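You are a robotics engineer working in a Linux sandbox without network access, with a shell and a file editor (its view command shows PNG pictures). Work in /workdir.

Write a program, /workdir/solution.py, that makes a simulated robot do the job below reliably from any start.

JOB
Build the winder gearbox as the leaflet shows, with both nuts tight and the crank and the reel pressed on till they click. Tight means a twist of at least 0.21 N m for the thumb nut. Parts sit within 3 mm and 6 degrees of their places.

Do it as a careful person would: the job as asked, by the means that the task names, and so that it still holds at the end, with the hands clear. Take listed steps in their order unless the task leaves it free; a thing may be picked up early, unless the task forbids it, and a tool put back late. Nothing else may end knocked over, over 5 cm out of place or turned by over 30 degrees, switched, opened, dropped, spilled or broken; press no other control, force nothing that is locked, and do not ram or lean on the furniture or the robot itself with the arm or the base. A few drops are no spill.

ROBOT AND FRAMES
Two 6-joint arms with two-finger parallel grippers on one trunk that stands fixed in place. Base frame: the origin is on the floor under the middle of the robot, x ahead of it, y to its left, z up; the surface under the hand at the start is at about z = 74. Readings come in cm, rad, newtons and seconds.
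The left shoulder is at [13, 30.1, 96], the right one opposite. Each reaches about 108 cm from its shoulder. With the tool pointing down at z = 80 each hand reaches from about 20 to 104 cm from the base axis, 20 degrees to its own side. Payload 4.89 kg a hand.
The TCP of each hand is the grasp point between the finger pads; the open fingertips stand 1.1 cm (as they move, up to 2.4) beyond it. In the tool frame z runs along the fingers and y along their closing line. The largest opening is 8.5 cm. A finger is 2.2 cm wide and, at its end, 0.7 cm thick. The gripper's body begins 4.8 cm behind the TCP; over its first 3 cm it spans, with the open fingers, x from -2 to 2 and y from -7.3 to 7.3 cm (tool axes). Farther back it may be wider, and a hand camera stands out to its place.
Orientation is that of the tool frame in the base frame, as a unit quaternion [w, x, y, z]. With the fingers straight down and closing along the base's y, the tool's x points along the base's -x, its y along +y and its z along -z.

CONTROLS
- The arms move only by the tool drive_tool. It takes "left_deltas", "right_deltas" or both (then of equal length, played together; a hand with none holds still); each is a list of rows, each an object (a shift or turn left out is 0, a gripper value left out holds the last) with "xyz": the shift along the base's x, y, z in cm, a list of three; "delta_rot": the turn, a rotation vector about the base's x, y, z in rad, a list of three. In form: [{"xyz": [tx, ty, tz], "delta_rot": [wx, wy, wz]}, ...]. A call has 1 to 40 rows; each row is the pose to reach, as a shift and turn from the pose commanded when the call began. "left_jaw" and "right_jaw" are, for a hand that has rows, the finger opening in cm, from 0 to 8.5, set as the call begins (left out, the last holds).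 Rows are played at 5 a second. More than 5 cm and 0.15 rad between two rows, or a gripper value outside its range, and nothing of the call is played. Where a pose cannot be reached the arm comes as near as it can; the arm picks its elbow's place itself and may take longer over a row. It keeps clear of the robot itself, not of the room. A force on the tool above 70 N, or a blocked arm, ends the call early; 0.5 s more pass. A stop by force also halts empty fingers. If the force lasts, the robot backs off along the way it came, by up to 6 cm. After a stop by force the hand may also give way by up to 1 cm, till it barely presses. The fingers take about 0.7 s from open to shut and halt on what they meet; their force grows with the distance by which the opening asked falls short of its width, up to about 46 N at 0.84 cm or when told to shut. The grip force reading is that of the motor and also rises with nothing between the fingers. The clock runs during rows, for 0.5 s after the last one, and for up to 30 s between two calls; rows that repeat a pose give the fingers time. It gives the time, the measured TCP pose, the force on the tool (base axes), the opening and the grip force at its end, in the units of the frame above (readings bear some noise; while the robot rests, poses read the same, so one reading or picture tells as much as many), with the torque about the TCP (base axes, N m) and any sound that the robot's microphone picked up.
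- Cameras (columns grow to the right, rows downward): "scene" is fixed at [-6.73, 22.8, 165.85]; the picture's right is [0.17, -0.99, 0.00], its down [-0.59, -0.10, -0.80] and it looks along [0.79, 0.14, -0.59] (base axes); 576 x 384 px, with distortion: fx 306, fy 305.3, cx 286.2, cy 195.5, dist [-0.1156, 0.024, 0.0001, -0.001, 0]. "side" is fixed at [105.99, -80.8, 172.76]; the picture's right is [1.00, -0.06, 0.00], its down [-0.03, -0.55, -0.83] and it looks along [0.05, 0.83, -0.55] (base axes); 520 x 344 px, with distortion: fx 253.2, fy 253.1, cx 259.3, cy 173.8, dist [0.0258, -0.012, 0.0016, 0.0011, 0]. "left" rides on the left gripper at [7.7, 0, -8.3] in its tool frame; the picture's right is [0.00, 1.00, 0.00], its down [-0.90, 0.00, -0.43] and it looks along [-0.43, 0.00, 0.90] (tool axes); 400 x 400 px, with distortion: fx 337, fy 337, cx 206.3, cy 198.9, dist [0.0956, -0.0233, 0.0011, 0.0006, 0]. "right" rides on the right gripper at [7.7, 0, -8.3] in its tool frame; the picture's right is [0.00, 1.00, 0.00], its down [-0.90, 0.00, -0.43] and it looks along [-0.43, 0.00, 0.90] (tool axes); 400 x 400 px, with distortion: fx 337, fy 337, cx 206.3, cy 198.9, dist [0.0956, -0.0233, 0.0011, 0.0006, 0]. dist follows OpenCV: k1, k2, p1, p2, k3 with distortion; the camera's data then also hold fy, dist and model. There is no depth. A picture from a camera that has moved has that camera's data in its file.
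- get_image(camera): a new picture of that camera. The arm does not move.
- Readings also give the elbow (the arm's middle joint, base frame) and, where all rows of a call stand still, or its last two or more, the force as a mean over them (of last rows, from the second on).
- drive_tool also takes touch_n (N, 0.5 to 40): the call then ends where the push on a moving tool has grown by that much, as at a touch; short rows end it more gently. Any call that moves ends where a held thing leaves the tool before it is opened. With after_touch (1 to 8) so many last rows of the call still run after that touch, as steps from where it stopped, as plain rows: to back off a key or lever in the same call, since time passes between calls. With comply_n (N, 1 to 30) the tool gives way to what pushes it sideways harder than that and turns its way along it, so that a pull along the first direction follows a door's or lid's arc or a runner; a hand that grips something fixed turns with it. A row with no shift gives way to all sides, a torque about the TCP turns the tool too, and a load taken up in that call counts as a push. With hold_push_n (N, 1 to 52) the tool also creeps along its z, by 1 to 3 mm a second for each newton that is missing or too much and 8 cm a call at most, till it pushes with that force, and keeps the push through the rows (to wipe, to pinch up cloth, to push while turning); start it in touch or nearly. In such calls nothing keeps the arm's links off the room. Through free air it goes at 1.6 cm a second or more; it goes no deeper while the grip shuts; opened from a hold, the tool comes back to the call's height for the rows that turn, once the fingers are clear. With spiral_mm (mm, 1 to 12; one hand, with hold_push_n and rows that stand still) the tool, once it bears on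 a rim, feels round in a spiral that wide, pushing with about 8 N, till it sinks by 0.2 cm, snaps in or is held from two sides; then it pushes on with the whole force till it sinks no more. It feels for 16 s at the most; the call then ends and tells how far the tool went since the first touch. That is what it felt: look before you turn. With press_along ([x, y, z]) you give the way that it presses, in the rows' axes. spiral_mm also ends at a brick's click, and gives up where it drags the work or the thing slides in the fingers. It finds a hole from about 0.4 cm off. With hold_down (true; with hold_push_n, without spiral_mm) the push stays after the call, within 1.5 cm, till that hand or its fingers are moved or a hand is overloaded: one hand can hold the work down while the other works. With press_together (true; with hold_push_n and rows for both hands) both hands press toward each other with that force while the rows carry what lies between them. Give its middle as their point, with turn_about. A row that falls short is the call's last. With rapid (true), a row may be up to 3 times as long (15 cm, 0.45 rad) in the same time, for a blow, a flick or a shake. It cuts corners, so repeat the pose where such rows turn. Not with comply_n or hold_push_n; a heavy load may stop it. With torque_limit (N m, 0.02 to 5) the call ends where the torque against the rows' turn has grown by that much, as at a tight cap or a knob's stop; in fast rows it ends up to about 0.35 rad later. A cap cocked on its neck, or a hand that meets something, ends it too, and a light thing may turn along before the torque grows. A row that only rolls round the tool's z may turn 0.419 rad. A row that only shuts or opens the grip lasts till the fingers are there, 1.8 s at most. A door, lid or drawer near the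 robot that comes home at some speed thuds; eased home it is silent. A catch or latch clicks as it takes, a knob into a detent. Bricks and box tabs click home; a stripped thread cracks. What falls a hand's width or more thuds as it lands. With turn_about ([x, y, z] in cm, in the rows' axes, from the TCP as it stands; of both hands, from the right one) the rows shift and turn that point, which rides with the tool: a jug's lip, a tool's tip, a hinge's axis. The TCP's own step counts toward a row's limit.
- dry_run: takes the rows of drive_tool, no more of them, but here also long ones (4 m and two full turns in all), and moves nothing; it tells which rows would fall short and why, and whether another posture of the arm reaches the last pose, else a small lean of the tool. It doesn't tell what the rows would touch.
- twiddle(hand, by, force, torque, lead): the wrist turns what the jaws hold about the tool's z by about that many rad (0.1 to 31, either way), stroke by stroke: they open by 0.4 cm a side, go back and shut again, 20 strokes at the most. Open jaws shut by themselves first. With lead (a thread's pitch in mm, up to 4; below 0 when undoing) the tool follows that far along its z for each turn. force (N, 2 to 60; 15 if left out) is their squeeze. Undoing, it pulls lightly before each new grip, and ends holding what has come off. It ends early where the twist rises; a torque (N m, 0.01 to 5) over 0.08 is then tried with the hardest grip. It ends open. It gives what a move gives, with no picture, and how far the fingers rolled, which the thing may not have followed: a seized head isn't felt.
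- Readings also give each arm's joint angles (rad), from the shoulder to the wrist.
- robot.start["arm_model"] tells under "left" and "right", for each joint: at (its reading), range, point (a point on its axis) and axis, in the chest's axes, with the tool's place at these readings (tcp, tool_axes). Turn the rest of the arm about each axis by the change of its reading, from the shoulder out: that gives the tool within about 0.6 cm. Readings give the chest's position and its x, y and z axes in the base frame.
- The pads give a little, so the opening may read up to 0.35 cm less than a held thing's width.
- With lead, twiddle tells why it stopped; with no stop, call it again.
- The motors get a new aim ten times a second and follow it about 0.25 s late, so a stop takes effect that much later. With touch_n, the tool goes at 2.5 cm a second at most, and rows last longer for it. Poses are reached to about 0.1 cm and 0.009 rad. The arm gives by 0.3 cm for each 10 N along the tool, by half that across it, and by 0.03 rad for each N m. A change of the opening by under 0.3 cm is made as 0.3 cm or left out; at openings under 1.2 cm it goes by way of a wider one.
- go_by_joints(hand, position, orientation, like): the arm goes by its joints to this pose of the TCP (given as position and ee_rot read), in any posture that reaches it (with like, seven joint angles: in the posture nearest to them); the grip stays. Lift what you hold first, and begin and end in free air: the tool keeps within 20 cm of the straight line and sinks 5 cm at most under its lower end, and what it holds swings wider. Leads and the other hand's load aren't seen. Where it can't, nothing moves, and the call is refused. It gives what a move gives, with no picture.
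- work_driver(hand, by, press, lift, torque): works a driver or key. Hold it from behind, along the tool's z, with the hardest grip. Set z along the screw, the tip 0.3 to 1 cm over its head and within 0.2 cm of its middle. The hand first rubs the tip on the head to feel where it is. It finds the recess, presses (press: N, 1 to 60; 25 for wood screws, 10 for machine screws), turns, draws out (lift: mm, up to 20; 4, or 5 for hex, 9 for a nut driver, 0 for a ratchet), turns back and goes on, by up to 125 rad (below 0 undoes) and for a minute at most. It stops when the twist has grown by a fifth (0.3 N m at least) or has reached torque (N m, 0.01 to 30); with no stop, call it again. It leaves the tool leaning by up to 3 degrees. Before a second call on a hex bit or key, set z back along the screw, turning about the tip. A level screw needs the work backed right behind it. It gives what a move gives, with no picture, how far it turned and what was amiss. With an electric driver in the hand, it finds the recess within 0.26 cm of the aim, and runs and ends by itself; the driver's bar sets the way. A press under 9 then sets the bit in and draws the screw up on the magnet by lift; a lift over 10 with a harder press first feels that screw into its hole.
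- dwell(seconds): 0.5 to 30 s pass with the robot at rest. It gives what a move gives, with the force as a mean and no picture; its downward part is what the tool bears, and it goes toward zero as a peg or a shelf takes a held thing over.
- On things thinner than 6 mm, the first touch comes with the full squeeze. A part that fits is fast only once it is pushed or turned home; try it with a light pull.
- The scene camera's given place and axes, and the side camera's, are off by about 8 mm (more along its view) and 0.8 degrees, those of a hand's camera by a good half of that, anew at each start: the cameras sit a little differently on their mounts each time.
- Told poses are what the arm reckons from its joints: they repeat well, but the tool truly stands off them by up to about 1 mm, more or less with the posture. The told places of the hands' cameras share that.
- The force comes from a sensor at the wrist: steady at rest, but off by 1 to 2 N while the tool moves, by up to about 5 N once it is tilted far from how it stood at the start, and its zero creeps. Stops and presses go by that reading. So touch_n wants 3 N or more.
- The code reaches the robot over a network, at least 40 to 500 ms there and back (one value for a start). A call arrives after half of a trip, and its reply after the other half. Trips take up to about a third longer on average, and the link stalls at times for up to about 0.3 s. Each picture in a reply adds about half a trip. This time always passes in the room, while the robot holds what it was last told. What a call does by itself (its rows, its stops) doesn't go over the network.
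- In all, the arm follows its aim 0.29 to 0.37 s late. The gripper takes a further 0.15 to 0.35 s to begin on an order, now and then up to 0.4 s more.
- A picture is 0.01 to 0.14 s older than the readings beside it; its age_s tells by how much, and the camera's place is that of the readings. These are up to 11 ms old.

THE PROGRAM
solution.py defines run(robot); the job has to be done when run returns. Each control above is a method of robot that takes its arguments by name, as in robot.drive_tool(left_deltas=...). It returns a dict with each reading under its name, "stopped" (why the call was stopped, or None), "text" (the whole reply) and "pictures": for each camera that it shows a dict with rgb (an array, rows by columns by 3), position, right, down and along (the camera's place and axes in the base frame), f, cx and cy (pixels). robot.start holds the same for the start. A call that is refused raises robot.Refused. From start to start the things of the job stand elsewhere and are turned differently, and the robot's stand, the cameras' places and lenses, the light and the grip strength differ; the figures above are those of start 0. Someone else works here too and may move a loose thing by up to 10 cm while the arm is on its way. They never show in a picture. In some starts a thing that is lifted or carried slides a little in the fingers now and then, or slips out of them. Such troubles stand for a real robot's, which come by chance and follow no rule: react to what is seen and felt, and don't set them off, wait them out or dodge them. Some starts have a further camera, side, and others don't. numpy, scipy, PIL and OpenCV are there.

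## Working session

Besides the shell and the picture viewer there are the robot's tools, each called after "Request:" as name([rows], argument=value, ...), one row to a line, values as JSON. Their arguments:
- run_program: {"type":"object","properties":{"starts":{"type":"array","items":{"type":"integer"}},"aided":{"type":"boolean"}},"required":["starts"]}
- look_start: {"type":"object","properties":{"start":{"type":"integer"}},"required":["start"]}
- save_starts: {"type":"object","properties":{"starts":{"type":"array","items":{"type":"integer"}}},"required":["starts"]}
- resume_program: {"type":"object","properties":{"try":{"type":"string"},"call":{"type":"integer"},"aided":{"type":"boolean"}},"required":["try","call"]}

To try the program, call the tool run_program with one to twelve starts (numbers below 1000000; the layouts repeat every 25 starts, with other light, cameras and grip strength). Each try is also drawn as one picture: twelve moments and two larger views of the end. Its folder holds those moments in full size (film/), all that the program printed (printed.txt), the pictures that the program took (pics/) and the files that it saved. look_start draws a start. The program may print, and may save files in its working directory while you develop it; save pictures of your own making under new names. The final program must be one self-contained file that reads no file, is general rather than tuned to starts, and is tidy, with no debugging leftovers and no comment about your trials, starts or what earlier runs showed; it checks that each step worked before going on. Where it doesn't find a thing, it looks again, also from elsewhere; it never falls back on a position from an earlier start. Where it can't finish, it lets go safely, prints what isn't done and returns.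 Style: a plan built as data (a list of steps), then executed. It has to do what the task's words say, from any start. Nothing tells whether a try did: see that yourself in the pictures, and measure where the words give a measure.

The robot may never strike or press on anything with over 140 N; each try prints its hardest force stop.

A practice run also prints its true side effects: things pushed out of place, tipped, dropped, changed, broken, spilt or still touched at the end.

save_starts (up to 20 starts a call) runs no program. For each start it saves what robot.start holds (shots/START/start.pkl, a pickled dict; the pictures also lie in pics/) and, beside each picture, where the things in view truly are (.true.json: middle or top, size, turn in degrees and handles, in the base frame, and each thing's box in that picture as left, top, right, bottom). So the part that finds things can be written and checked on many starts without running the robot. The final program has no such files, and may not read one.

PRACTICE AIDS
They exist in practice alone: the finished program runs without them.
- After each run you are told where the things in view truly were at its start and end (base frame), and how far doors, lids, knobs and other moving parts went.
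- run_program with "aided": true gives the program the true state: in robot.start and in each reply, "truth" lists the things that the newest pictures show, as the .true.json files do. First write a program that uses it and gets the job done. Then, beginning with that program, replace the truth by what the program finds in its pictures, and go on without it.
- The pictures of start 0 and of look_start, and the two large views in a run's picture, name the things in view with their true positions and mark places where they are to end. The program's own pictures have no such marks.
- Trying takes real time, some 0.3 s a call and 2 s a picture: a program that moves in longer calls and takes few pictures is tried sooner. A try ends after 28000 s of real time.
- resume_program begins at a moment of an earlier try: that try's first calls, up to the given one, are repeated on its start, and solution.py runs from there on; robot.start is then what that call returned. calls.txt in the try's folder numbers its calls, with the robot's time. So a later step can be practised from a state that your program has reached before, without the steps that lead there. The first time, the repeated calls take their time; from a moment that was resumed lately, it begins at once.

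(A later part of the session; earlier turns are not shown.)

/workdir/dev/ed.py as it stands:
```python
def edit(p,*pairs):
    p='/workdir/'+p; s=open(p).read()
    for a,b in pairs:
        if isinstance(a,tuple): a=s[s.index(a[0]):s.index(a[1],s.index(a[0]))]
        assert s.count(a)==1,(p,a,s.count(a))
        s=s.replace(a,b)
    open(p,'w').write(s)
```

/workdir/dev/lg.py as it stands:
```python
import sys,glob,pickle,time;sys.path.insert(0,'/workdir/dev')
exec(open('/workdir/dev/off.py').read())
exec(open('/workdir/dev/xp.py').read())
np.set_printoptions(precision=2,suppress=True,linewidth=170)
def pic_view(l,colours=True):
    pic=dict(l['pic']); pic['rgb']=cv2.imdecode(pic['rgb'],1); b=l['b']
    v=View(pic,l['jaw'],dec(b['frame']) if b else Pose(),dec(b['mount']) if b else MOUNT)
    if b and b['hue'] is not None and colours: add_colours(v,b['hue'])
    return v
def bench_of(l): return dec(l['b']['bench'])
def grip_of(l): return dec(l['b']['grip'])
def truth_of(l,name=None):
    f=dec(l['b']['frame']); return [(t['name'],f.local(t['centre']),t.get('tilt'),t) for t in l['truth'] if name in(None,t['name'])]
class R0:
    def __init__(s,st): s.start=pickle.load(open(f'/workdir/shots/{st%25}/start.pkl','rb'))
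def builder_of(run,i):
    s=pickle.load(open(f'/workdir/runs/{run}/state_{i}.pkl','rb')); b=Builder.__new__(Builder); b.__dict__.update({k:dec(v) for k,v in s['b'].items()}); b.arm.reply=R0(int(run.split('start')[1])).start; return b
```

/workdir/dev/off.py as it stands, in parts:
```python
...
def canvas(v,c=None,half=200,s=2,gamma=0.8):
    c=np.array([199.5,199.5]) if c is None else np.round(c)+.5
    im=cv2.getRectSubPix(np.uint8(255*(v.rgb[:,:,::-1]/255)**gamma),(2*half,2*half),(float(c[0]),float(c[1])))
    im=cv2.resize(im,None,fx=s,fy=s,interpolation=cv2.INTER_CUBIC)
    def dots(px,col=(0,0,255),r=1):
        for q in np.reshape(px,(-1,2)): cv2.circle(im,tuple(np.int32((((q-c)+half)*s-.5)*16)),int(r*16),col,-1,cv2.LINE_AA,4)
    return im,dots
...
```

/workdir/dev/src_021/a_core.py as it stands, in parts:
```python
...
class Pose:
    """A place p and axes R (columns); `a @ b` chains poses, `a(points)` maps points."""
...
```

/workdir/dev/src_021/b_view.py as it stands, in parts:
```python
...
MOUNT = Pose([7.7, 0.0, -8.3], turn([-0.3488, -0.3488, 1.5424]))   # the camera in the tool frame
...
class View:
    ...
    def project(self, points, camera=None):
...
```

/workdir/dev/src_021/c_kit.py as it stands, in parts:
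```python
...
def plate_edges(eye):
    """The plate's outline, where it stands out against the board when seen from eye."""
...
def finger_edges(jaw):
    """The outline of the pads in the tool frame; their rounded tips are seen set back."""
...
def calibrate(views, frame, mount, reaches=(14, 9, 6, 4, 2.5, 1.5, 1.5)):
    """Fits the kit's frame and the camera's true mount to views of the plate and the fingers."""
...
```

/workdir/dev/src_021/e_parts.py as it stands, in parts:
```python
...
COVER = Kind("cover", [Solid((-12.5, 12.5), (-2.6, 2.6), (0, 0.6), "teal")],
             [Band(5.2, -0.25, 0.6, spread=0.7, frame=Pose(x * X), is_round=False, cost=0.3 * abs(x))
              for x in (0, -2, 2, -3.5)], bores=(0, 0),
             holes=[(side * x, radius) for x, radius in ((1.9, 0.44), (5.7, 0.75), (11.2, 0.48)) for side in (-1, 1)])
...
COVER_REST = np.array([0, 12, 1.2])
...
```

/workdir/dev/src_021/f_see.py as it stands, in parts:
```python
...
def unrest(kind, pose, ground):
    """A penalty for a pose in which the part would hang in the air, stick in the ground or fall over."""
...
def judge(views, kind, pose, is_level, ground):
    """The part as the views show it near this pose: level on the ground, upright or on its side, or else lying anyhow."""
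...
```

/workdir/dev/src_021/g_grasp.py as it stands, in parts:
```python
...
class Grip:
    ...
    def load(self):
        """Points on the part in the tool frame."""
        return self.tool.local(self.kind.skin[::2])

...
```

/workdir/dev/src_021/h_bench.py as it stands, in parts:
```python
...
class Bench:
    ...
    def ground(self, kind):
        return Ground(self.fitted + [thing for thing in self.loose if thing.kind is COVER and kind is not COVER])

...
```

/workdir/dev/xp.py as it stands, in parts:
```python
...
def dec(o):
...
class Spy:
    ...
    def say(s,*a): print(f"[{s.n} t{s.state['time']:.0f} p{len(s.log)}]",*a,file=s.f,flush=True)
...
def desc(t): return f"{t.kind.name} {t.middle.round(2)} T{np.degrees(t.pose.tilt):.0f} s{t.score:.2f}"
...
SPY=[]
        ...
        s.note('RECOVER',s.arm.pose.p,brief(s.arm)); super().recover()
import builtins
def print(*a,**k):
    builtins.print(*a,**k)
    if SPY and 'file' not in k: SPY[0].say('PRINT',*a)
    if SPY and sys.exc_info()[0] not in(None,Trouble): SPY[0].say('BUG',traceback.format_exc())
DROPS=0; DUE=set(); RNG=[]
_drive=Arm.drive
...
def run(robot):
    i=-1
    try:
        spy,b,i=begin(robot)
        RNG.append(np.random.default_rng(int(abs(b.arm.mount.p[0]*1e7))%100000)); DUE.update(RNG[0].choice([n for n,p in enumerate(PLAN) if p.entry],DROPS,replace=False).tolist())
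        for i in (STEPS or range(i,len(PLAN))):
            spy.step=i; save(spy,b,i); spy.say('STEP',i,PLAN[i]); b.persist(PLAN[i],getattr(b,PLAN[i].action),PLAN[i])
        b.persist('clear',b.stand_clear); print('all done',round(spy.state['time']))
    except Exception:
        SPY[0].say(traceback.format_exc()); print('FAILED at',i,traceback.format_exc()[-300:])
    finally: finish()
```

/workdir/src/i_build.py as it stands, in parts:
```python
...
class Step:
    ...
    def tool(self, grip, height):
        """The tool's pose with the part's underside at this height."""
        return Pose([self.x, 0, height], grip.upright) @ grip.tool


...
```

```bash
cd /workdir; python3 - <<'EOF'
exec(open('dev/ed.py').read())
edit('dev/xp.py',("    if SPY and sys.exc_info()[0] not in(None,Trouble): SPY[0].say('BUG',traceback.format_exc())\n","    if SPY and 'file' not in k and sys.exc_info()[0] not in(None,Trouble,Failure): SPY[0].say('BUG',traceback.format_exc())\n"),
("    builtins.print(*a,**k)\n","    if 'file' in k or str(a[0]).startswith(('all done','FAILED','ok')) or LOUD: builtins.print(*a,**k)\n"),("import builtins\n","import builtins; LOUD=False\n"),
("traceback.format_exc()[-300:])\n    finally","traceback.format_exc()[-100:])\n    finally"))
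EOF
for s in 100 104 106 107 109 113 114 116 117 120 124; do echo "== $s"; grep -a -E "PRINT|INJECT" runs/021_start$s/trace.txt | sed -E 's/^\[([0-9]+) t[0-9]+ p[0-9]+\]/\1/; s/PRINT fit //; s/ at x = / /; s/ cm:/:/' | uniq -f1 -c | cut -c5-130 | head -8; grep -a -m1 -A14 -E "BUG" runs/021_start$s/trace.txt | grep -a -E "Error|Failure|File" | tail -2 | cut -c1-160; done
```

```text
== 100
  1 53 INJECT drop at [-12.93   7.67   7.02]
  1 66 the axle -1.9: the axle has not stayed on its seat
  1 73 the axle -1.9: the fingers cannot get at the axle
  1 86 the axle -1.9: a move was cut short (stopped in row 3 (left hand): the held thing left the tool)
  3 177 the axle -1.9: the axle will not stand upright
  1 468 the axle +5.7: a move was cut short (stopped in row 11 (left hand): the held thing left the tool)
  1 560 the axle +5.7: the axle will not stand upright
  1 667 the axle +5.7: a move was cut short (stopped in row 1 (left hand): the held thing left the tool)
    raise Failure("too many attempts have failed")
<run_path>.Failure: too many attempts have failed
== 104
  1 70 INJECT drop at [-4.05  2.95 11.04]
  1 83 the axle +1.9: the axle has not stayed on its seat
 10 241 the axle +5.7: the axle will not stand upright
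    raise Failure("too many attempts have failed")
<run_path>.Failure: too many attempts have failed
== 106
  1 36 INJECT drop at [-5.7  -0.09  6.94]
  1 49 the axle -5.7: the axle has not stayed on its seat
  1 56 the axle -5.7: zero-size array to reduction operation minimum which has no identity
494     if SPY and 'file' not in k: SPY[0].say('PRINT',*a)
  File "solution.py", line 1933, in pick
  File "solution.py", line 1581, in pick
== 107
 10 12 PRINT measure: the base plate could not be measured
<run_path>.Failure: too many attempts have failed
  File "solution.py", line 1977, in run
== 109
  1 86 INJECT drop at [-13.3    7.33  10.98]
  1 184 INJECT drop at [-1.91  0.   10.49]
  1 188 the double gear -1.9: the double gear has slid in the fingers
  3 249 the double gear -1.9: the double gear does not go down onto its seat
  1 331 the double gear -1.9: a move was cut short (stopped in row 11 (left hand): the held thing left the tool)
  5 375 the double gear -1.9: the double gear does not go down onto its seat
    raise Failure("too many attempts have failed")
<run_path>.Failure: too many attempts have failed
== 113
  1 68 INJECT drop at [-4.09  2.96 11.06]
  1 81 the axle +1.9: the axle has not stayed on its seat
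  2 169 the axle +1.9: the axle will not stand upright
  1 286 the axle +1.9: a move was cut short (stopped in row 9 (left hand): the held thing left the tool)
  1 377 the axle +1.9: the axle will not stand upright
  1 553 the axle +5.7: zero-size array to reduction operation minimum which has no identity
494     if SPY and 'file' not in k: SPY[0].say('PRINT',*a)
  File "solution.py", line 1933, in pick
  File "solution.py", line 1581, in pick
== 114
  1 36 INJECT drop at [-10.57   5.73   7.94]
  1 49 the axle -5.7: the axle has not stayed on its seat
  1 218 the axle +5.7: the axle is no longer where it was
  2 309 the axle +5.7: the axle will not stand upright
  1 448 the axle +5.7: a move was cut short (stopped in row 3 (left hand): the held thing left the tool)
  6 561 the axle +5.7: the axle will not stand upright
    raise Failure("too many attempts have failed")
<run_path>.Failure: too many attempts have failed
== 116
  1 53 INJECT drop at [-10.14   5.75   7.02]
  1 137 the short spacer +1.9: zero-size array to reduction operation minimum which has no identity
494     if SPY and 'file' not in k: SPY[0].say('PRINT',*a)
  File "solution.py", line 1933, in pick
  File "solution.py", line 1581, in pick
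== 117
  1 36 INJECT drop at [-8.89  3.82  7.01]
  1 49 the axle -5.7: the axle has not stayed on its seat
  1 138 the axle -5.7: the axle will not stand upright
  1 176 the axle -5.7: the axle is no longer where it was
  1 322 INJECT drop at [14.81  1.4  10.04]
  1 326 the short spacer +1.9: the short spacer has slid in the fingers
  1 381 INJECT drop at [ 6.38 -0.55  8.6 ]
  1 385 the long spacer +5.7: the long spacer has slid in the fingers
    raise Failure("too many attempts have failed")
<run_path>.Failure: too many attempts have failed
== 120
  1 157 INJECT drop at [-12.19  -7.51   4.74]
  1 270 the short spacer -1.9: zero-size array to reduction operation minimum which has no identity
494     if SPY and 'file' not in k: SPY[0].say('PRINT',*a)
  File "solution.py", line 1933, in pick
  File "solution.py", line 1581, in pick
== 124
  1 53 INJECT drop at [-4.59  1.94  6.92]
  1 66 the axle -1.9: the axle has not stayed on its seat
  4 154 the axle -1.9: the axle will not stand upright
  1 523 the axle -1.9: the fingers closed to 0.00 cm, which is not the axle
  1 607 the axle -1.9: a move was cut short (stopped in row 3 (right hand): the held thing left the tool)
  1 618 the axle -1.9: the axle is no longer where it was
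  1 632 the axle -1.9: the fingers closed to 0.00 cm, which is not the axle
  1 695 the axle -1.9: a move was cut short (stopped in row 3 (right hand): the held thing left the tool)
    raise Failure("too many attempts have failed")
<run_path>.Failure: too many attempts have failed
```

```bash
cd /workdir; grep -a -m1 -A22 "BUG" runs/021_start106/trace.txt | grep -a -A1 "File" | tail -12 | cut -c1-150; echo; awk '/^\[8[3-9] /{f=1} f' runs/021_start104/trace.txt | grep -a -v -E "held truth|STEP|survey" | sed -n 1,34p | cut -c1-190
```

```text
    super().pick(step); g=s.grip; tip=g.tool.p+finger_tip(g.width)*g.tool.R[:,2]
--
  File "solution.py", line 1581, in pick
    seen, views = self.find(step.kind)
--
  File "solution.py", line 1553, in find
    thing, views = (likely, []) if likely.is_racked else self.inspect(likely, spin or 0.0, sure)
--
  File "solution.py", line 1927, in inspect
    r=super().inspect(thing,*a); s.note('inspect',desc(thing),'->',r[0] and desc(r[0]),s.vs(r[0] or thing)); return r
  File "solution.py", line 1531, in inspect
    self.bench.notice(views, self.kinds, thing.middle, 5.0)

[83 t172 p23]   look_round axle [1.9 0.  3.3] T0 s1.00 -> axle [-29.15  13.5    2.5 ] T0 s1.00 truth-est [-0.02  0.23 -0.02] T0; axle [-6.42  6.92  0.4 ] T90 s0.71 truth-est [ 0.35 -0.26 -0.
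[83 t172 p23] PRINT fit the axle at x = +1.9 cm: the axle has not stayed on its seat
[83 t172 p23]   RECOVER [ 3.33 -2.87 22.66] F[-0.1  0.1 -0.6] w8.51 | 
[92 t191 p24]   picked w0.76 pitch20 rest0 true1 rough0 tip[-0.21  0.27  2.79]
[97 t199 p25]   down? h-seat 1.09 xy [0.03 0.02] F[-0.2  0.6  0. ] w0.76 | stopped in row 6 (left hand): the force on the tool changed by a
[98 t203 p25]   ! drive_tool the left tool went since the first touch: [-0.04, 0.01, -1.0] stopped in row 3 (left hand): it sank and bears again, or is held from two sides
[98 t203 p25]   push 15 4 [ 1.96 -0.05  0.83] the left tool went since the first touch: [-0.04, 0.01, -1.0] stopped in row 3 (left hand): it sank and bears again, or is held from two sides |
[98 t203 p25]   down? h-seat 0.03 xy [ 0.06 -0.05] F[-0.1 -0.4  1.8] w0.76 | the left tool went since the first touch: [-0.04, 0.01, -1.0] st
[102 t207 p26]   left truth-est [-0.    0.05 -0.02] T0
[107 t214 p28]   inspect axle [-6.42  6.92  0.4 ] T90 s0.71 -> axle [-6.25  6.76  0.4 ] T90 s0.70 truth-est [ 0.18 -0.1  -0.02] T90
[113 t224 p29]   picked w0.76 pitch80 rest20 true0 rough0 tip[0.08 0.06 3.56]
[124 t246 p31]   inspect axle [20.    5.05  2.08] T20 s1.00 -> None truth-est [ 2.06 -0.61 -1.69] T90
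[126 t249 p32]   look_round axle [20.    5.05  2.08] T20 s1.00 -> axle [22.03  4.43  0.4 ] T90 s0.82 truth-est [ 0.04  0.   -0.02] T90; axle [ 8.76 15.18  0.4 ] T90 s0.70 truth-est [ 13.31 -
[130 t260 p34]   inspect axle [22.03  4.43  0.4 ] T90 s0.82 -> None truth-est [ 0.04  0.   -0.02] T90
[132 t264 p35]   look_round axle [22.03  4.43  0.4 ] T90 s0.82 -> axle [21.98  4.42  0.4 ] T90 s0.82 truth-est [ 0.09  0.02 -0.02] T90; axle [ 8.76 15.18  0.4 ] T90 s0.70 truth-est [ 13.31 -
[136 t276 p37]   inspect axle [ 8.76 15.18  0.4 ] T90 s0.70 -> None 
[138 t280 p38]   look_round axle [ 8.76 15.18  0.4 ] T90 s0.70 -> axle [21.98  4.42  0.4 ] T90 s0.82 truth-est [ 0.09  0.02 -0.02] T90
[158 t343 p48]   inspect axle [21.78  4.55  0.4 ] T90 s0.64 -> None truth-est [ 0.28 -0.11 -0.02] T90
[162 t352 p50]   inspect axle [-41.12  13.28  -0.6 ] T90 s0.56 -> None 
[182 t416 p60]   inspect axle [21.7   4.52  0.4 ] T90 s0.69 -> axle [21.91  4.41  0.4 ] T90 s0.70 truth-est [ 0.15  0.03 -0.02] T90
[188 t426 p61]   picked w0.76 pitch90 rest30 true0 rough0 tip[0.16 0.01 3.53]
[199 t446 p63]   inspect axle [21.92  5.04  2.1 ] T30 s1.00 -> None truth-est [ 1.56 -0.61 -1.72] T90
[201 t450 p64]   look_round axle [21.92  5.04  2.1 ] T30 s1.00 -> axle [23.45  4.42  0.4 ] T90 s0.86 truth-est [ 0.03  0.01 -0.02] T90; axle [ 9.01 15.18  0.4 ] T90 s0.67 truth-est [ 14.47 -
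[205 t462 p66]   inspect axle [23.45  4.42  0.4 ] T90 s0.86 -> axle [23.6   4.42  0.4 ] T90 s0.74 truth-est [-0.12  0.01 -0.02] T90
[211 t475 p67]   picked w0.76 pitch90 rest30 true0 rough0 tip[ 0.19 -0.07  3.58]
[223 t504 p69]   inspect axle [22.04  5.03  2.13] T30 s1.00 -> None truth-est [ 1.1   1.46 -1.74] T90
[225 t508 p70]   look_round axle [22.04  5.03  2.13] T30 s1.00 -> axle [23.29  6.57  0.4 ] T90 s0.84 truth-est [-0.15 -0.09 -0.02] T90; axle [ 9.01 15.18  0.4 ] T90 s0.67 truth-est [14.12 -8
[229 t519 p72]   inspect axle [23.29  6.57  0.4 ] T90 s0.84 -> axle [23.26  6.51  0.4 ] T90 s0.77 truth-est [-0.12 -0.03 -0.02] T90
[235 t532 p73]   picked w0.76 pitch90 rest30 true0 rough0 tip[0.18 0.07 3.63]
[241 t543 p73] PRINT fit the axle at x = +5.7 cm: the axle will not stand upright
[241 t543 p73]   RECOVER [21.14  4.26  5.98] F[ 6.4  3.7 -1.3] w2.63 | 
[249 t558 p75]   inspect axle [24.    7.07  2.35] T30 s1.00 -> None truth-est [ 1.12  1.25 -1.97] T90
[251 t561 p76]   look_round axle [24.    7.07  2.35] T30 s1.00 -> axle [25.22  8.41  0.4 ] T90 s0.82 truth-est [-0.1  -0.09 -0.02] T90; axle [ 9.01 15.18  0.4 ] T90 s0.67 truth-est [16.11 -6
[255 t571 p78]   inspect axle [25.22  8.41  0.4 ] T90 s0.82 -> axle [25.2   8.38  0.4 ] T90 s0.69 truth-est [-0.07 -0.07 -0.02] T90
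```

```bash
cd /workdir; cat > dev/t_cal2.py <<'EOF'
exec(open('/workdir/dev/lg.py').read())
L=load('021_start107'); S=[l for l in L if 'measure' in l['name']][:4]; V=[pic_view(l,False) for l in S]
f=dec(S[1]['b']['frame']); f2,m,q=calibrate(V,f,MOUNT); print(q,f.p,f2.p,m.p-MOUNT.p,[t['centre'] for t in S[0]['truth'] if 'base' in t['name']])
ims=[]
for v in V:
    im,d=canvas(v,None,200,1); d(v.project(plate_edges(v.camera.p).points),(0,255,0),.8); d(v.project(v.tool(finger_edges(v.jaw).points)),(0,0,255),.8); ims.append(im)
cv2.imwrite('/workdir/dev/a.png',np.hstack(ims))
EOF
python3 dev/t_cal2.py
```

```text
(no output)
```

View /workdir/dev/a.png

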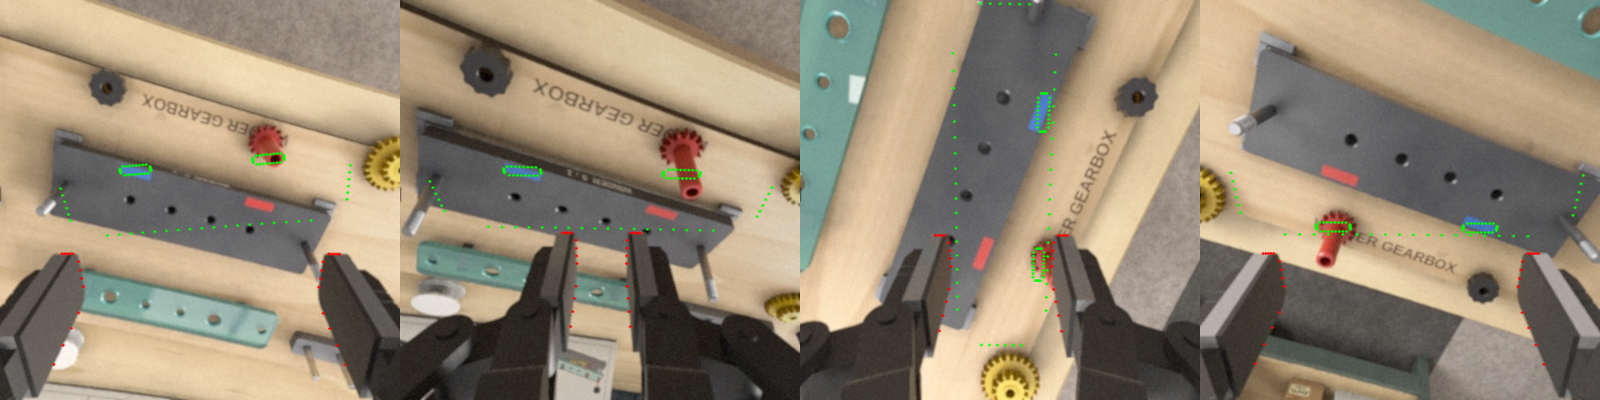

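```bash
cd /workdir; echo "LOUD=True" >> dev/lg.py
grep -a -m1 -A50 "BUG" runs/021_start106/trace.txt | grep -a -A1 "File" | sed -n 22,40p | grep -v '^--' | cut -c1-150 | tail -8; echo; grep -a -v -E "held truth|survey|drive_tool the" runs/021_start109/trace.txt | awk '/^\[8[0-9] /{f=1} f' | grep -a -v -E "touch|left tr|STEP" | sed -n 1,26p | cut -c1-170; echo; grep -a -v -E "held truth|survey|drive_tool the" runs/021_start117/trace.txt | awk '/STEP 17/{f=1} f' | sed -n 1,12p | cut -c1-190
```

```text
  File "solution.py", line 980, in judge
    under = ground.under(pose(kind.feet) + 1.3 * Z)
  File "solution.py", line 719, in under
    gaps = self.gap(lines)
  File "solution.py", line 703, in gap
    low, high = points.reshape(-1, 3).min(0), points.reshape(-1, 3).max(0)
    return umr_minimum(a, axis, None, out, keepdims, initial, where)

[84 t190 p23]   picked w0.81 pitch10 rest0 true1 rough0 tip[-0.09  0.02  2.72]
[86 t193 p23] INJECT drop at [-13.3    7.33  10.98]
[87 t196 p23]   ! drive_tool heard: thud
[92 t205 p24]   down? h-seat -0.32 xy [-0.05  0.05] F[-0.6  0.5  0.6] w0.00 | 
[99 t215 p26]   look_round axle [5.7 0.  3.3] T0 s1.00 -> 
[116 t254 p28]   inspect crank gear [-9.02 -9.19  2.52] T0 s0.85 -> crank gear [-9.01 -9.17  2.52] T0 s0.85 truth-est [0.05 0.06 0.01] T0
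[122 t265 p29]   picked w1.31 pitch0 rest0 true1 rough0 tip[0.01 0.03 2.86]
[125 t269 p30]   slide [0.27 0.56]
[127 t277 p30]   down? h-seat -0.02 xy [-0.09 -0.02] F[-0.6  0.4  0.6] w1.31 | stopped in row 25 (left hand): the force on the tool changed by 
[136 t290 p33]   inspect short spacer [14.39  7.31  0.5 ] T0 s0.94 -> short spacer [14.38  7.34  0.5 ] T0 s0.95 truth-est [0.04 0.05 0.03] T0
[142 t302 p34]   picked w1.40 pitch0 rest0 true1 rough0 tip[-0.01  0.01  0.13]
[145 t307 p35]   slide [0.03 0.27]
[147 t315 p35]   down? h-seat -0.07 xy [-0.07  0.06] F[-0.8  0.8  1.6] w1.40 | stopped in row 25 (left hand): the force on the tool changed by 
[156 t328 p38]   inspect long spacer [10.49 -8.77  1.  ] T0 s0.92 -> long spacer [10.48 -8.75  1.  ] T0 s0.88 truth-est [0.08 0.08 0.03] T0
[162 t339 p39]   picked w1.40 pitch0 rest0 true1 rough0 tip[-0.08  0.07  0.27]
[165 t343 p40]   slide [0.12 0.67]
[167 t351 p40]   down? h-seat 0.01 xy [-0.03 -0.02] F[-0.4  0.7  0.4] w1.40 | stopped in row 25 (left hand): the force on the tool changed by 
[176 t365 p43]   inspect double gear [-18.9  -7.6   1. ] T0 s0.92 -> double gear [-18.91  -7.6    1.  ] T0 s0.87 truth-est [0.05 0.03 0.03] T0
[182 t376 p44]   picked w3.13 pitch0 rest0 true1 rough0 tip[-0.02 -0.01  1.23]
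[184 t380 p44] INJECT drop at [-1.91  0.   10.49]
[188 t385 p45]   slide [0.11 0.1 ]
[188 t385 p45] PRINT fit the double gear at x = -1.9 cm: the double gear has slid in the fingers
[188 t385 p45]   RECOVER [-1.87  0.01 11.18] F[-0.5  0.6  0.2] w0.00 | 
[193 t394 p46]   look_round double gear [-1.84  0.01  8.58] T0 s0.46 -> double gear [-31.9   7.9   1. ] T0 s0.92 truth-est [0.01 0.08 0.03] T0; double gear [-40.51  21.91
[213 t463 p56]   inspect double gear [-31.91   7.91   1.  ] T0 s0.90 -> double gear [-31.95   7.87   1.  ] T0 s0.86 truth-est [0.06 0.1  0.03] T0
[219 t475 p57]   picked w3.15 pitch10 rest0 true0 rough0 tip[-0.41  0.19  1.46]

[563 t1094 p136] STEP 17 fit the cover at x = +0.0 cm
[584 t1140 p146]   inspect cover [ 1.81 12.    1.5 ] T0 s0.58 -> None truth-est [-1.79 -0.09 -0.04] T0
[588 t1146 p148]   inspect cover [-0.   12.1   1.21] T7 s0.80 -> cover [-0.01 12.12  1.23] T7 s0.81 truth-est [ 0.02 -0.2   0.23] T0
[594 t1158 p149]   picked w5.20 pitch0 rest0 true0 rough0 tip[-0.05 -0.   -0.24]
[604 t1174 p151]   inspect cover [ 0.02 12.    1.52] T0 s1.00 -> cover [-0.01 12.12  1.2 ] T7 s0.81 truth-est [ 0.02 -0.2   0.26] T0
[610 t1188 p152]   picked w5.20 pitch0 rest0 true0 rough0 tip[ 0.02  0.02 -0.21]
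[621 t1210 p154]   inspect cover [-0.02 11.97  1.6 ] T0 s1.00 -> cover [-0.12 12.11  1.28] T8 s0.80 truth-est [ 0.06 -0.12  0.18] T0
[627 t1222 p155]   picked w5.24 pitch0 rest0 true0 rough0 tip[-3.49 -0.02 -0.39]
[637 t1238 p157]   inspect cover [-0.06 12.05  1.59] T1 s1.00 -> cover [-0.06 12.23  1.23] T7 s0.81 truth-est [ 0.08 -0.17  0.23] T0
[643 t1251 p158]   picked w5.24 pitch0 rest0 true0 rough0 tip[-3.55 -0.   -0.17]
[649 t1261 p158] PRINT fit the cover at x = +0.0 cm: the cover will not stand upright
[649 t1261 p158]   RECOVER [-3.52 12.02  6.16] F[ 0.9 -0.9 -0.8] w7.04 | 
```

```bash
cd /workdir; cat > dev/t_a.py <<'EOF'
exec(open('/workdir/dev/lg.py').read())
ims=[]
def show(run,p,c='white'):
    l=load(run)[p-1]; v=pic_view(l); ims.append(np.vstack([np.uint8(v.rgb[:,:,::-1]),np.dstack([np.uint8(255*v.colours[c])]*3)])); return l,v
show('021_start104',32); show('021_start104',33); show('021_start104',34); show('021_start109',46,'yellow')
l,v=show('021_start117',148,'teal'); L=load('021_start117'); V=[pic_view(L[146]),v]; G=bench_of(l).ground(COVER)
for lv in(True,False):
    t=judge(V,COVER,Pose(COVER_REST),lv,G); print(desc(t),unrest(COVER,t.pose,G))
cv2.imwrite('/workdir/dev/a.png',cv2.resize(np.hstack(ims),None,fx=.8,fy=.8))
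EOF
python3 dev/t_a.py
```

```text
cover [ 0.01 12.03  1.5 ] T0 s0.79 0.0
cover [-0.01 12.1   1.29] T8 s0.81 0.01224388060071788
```

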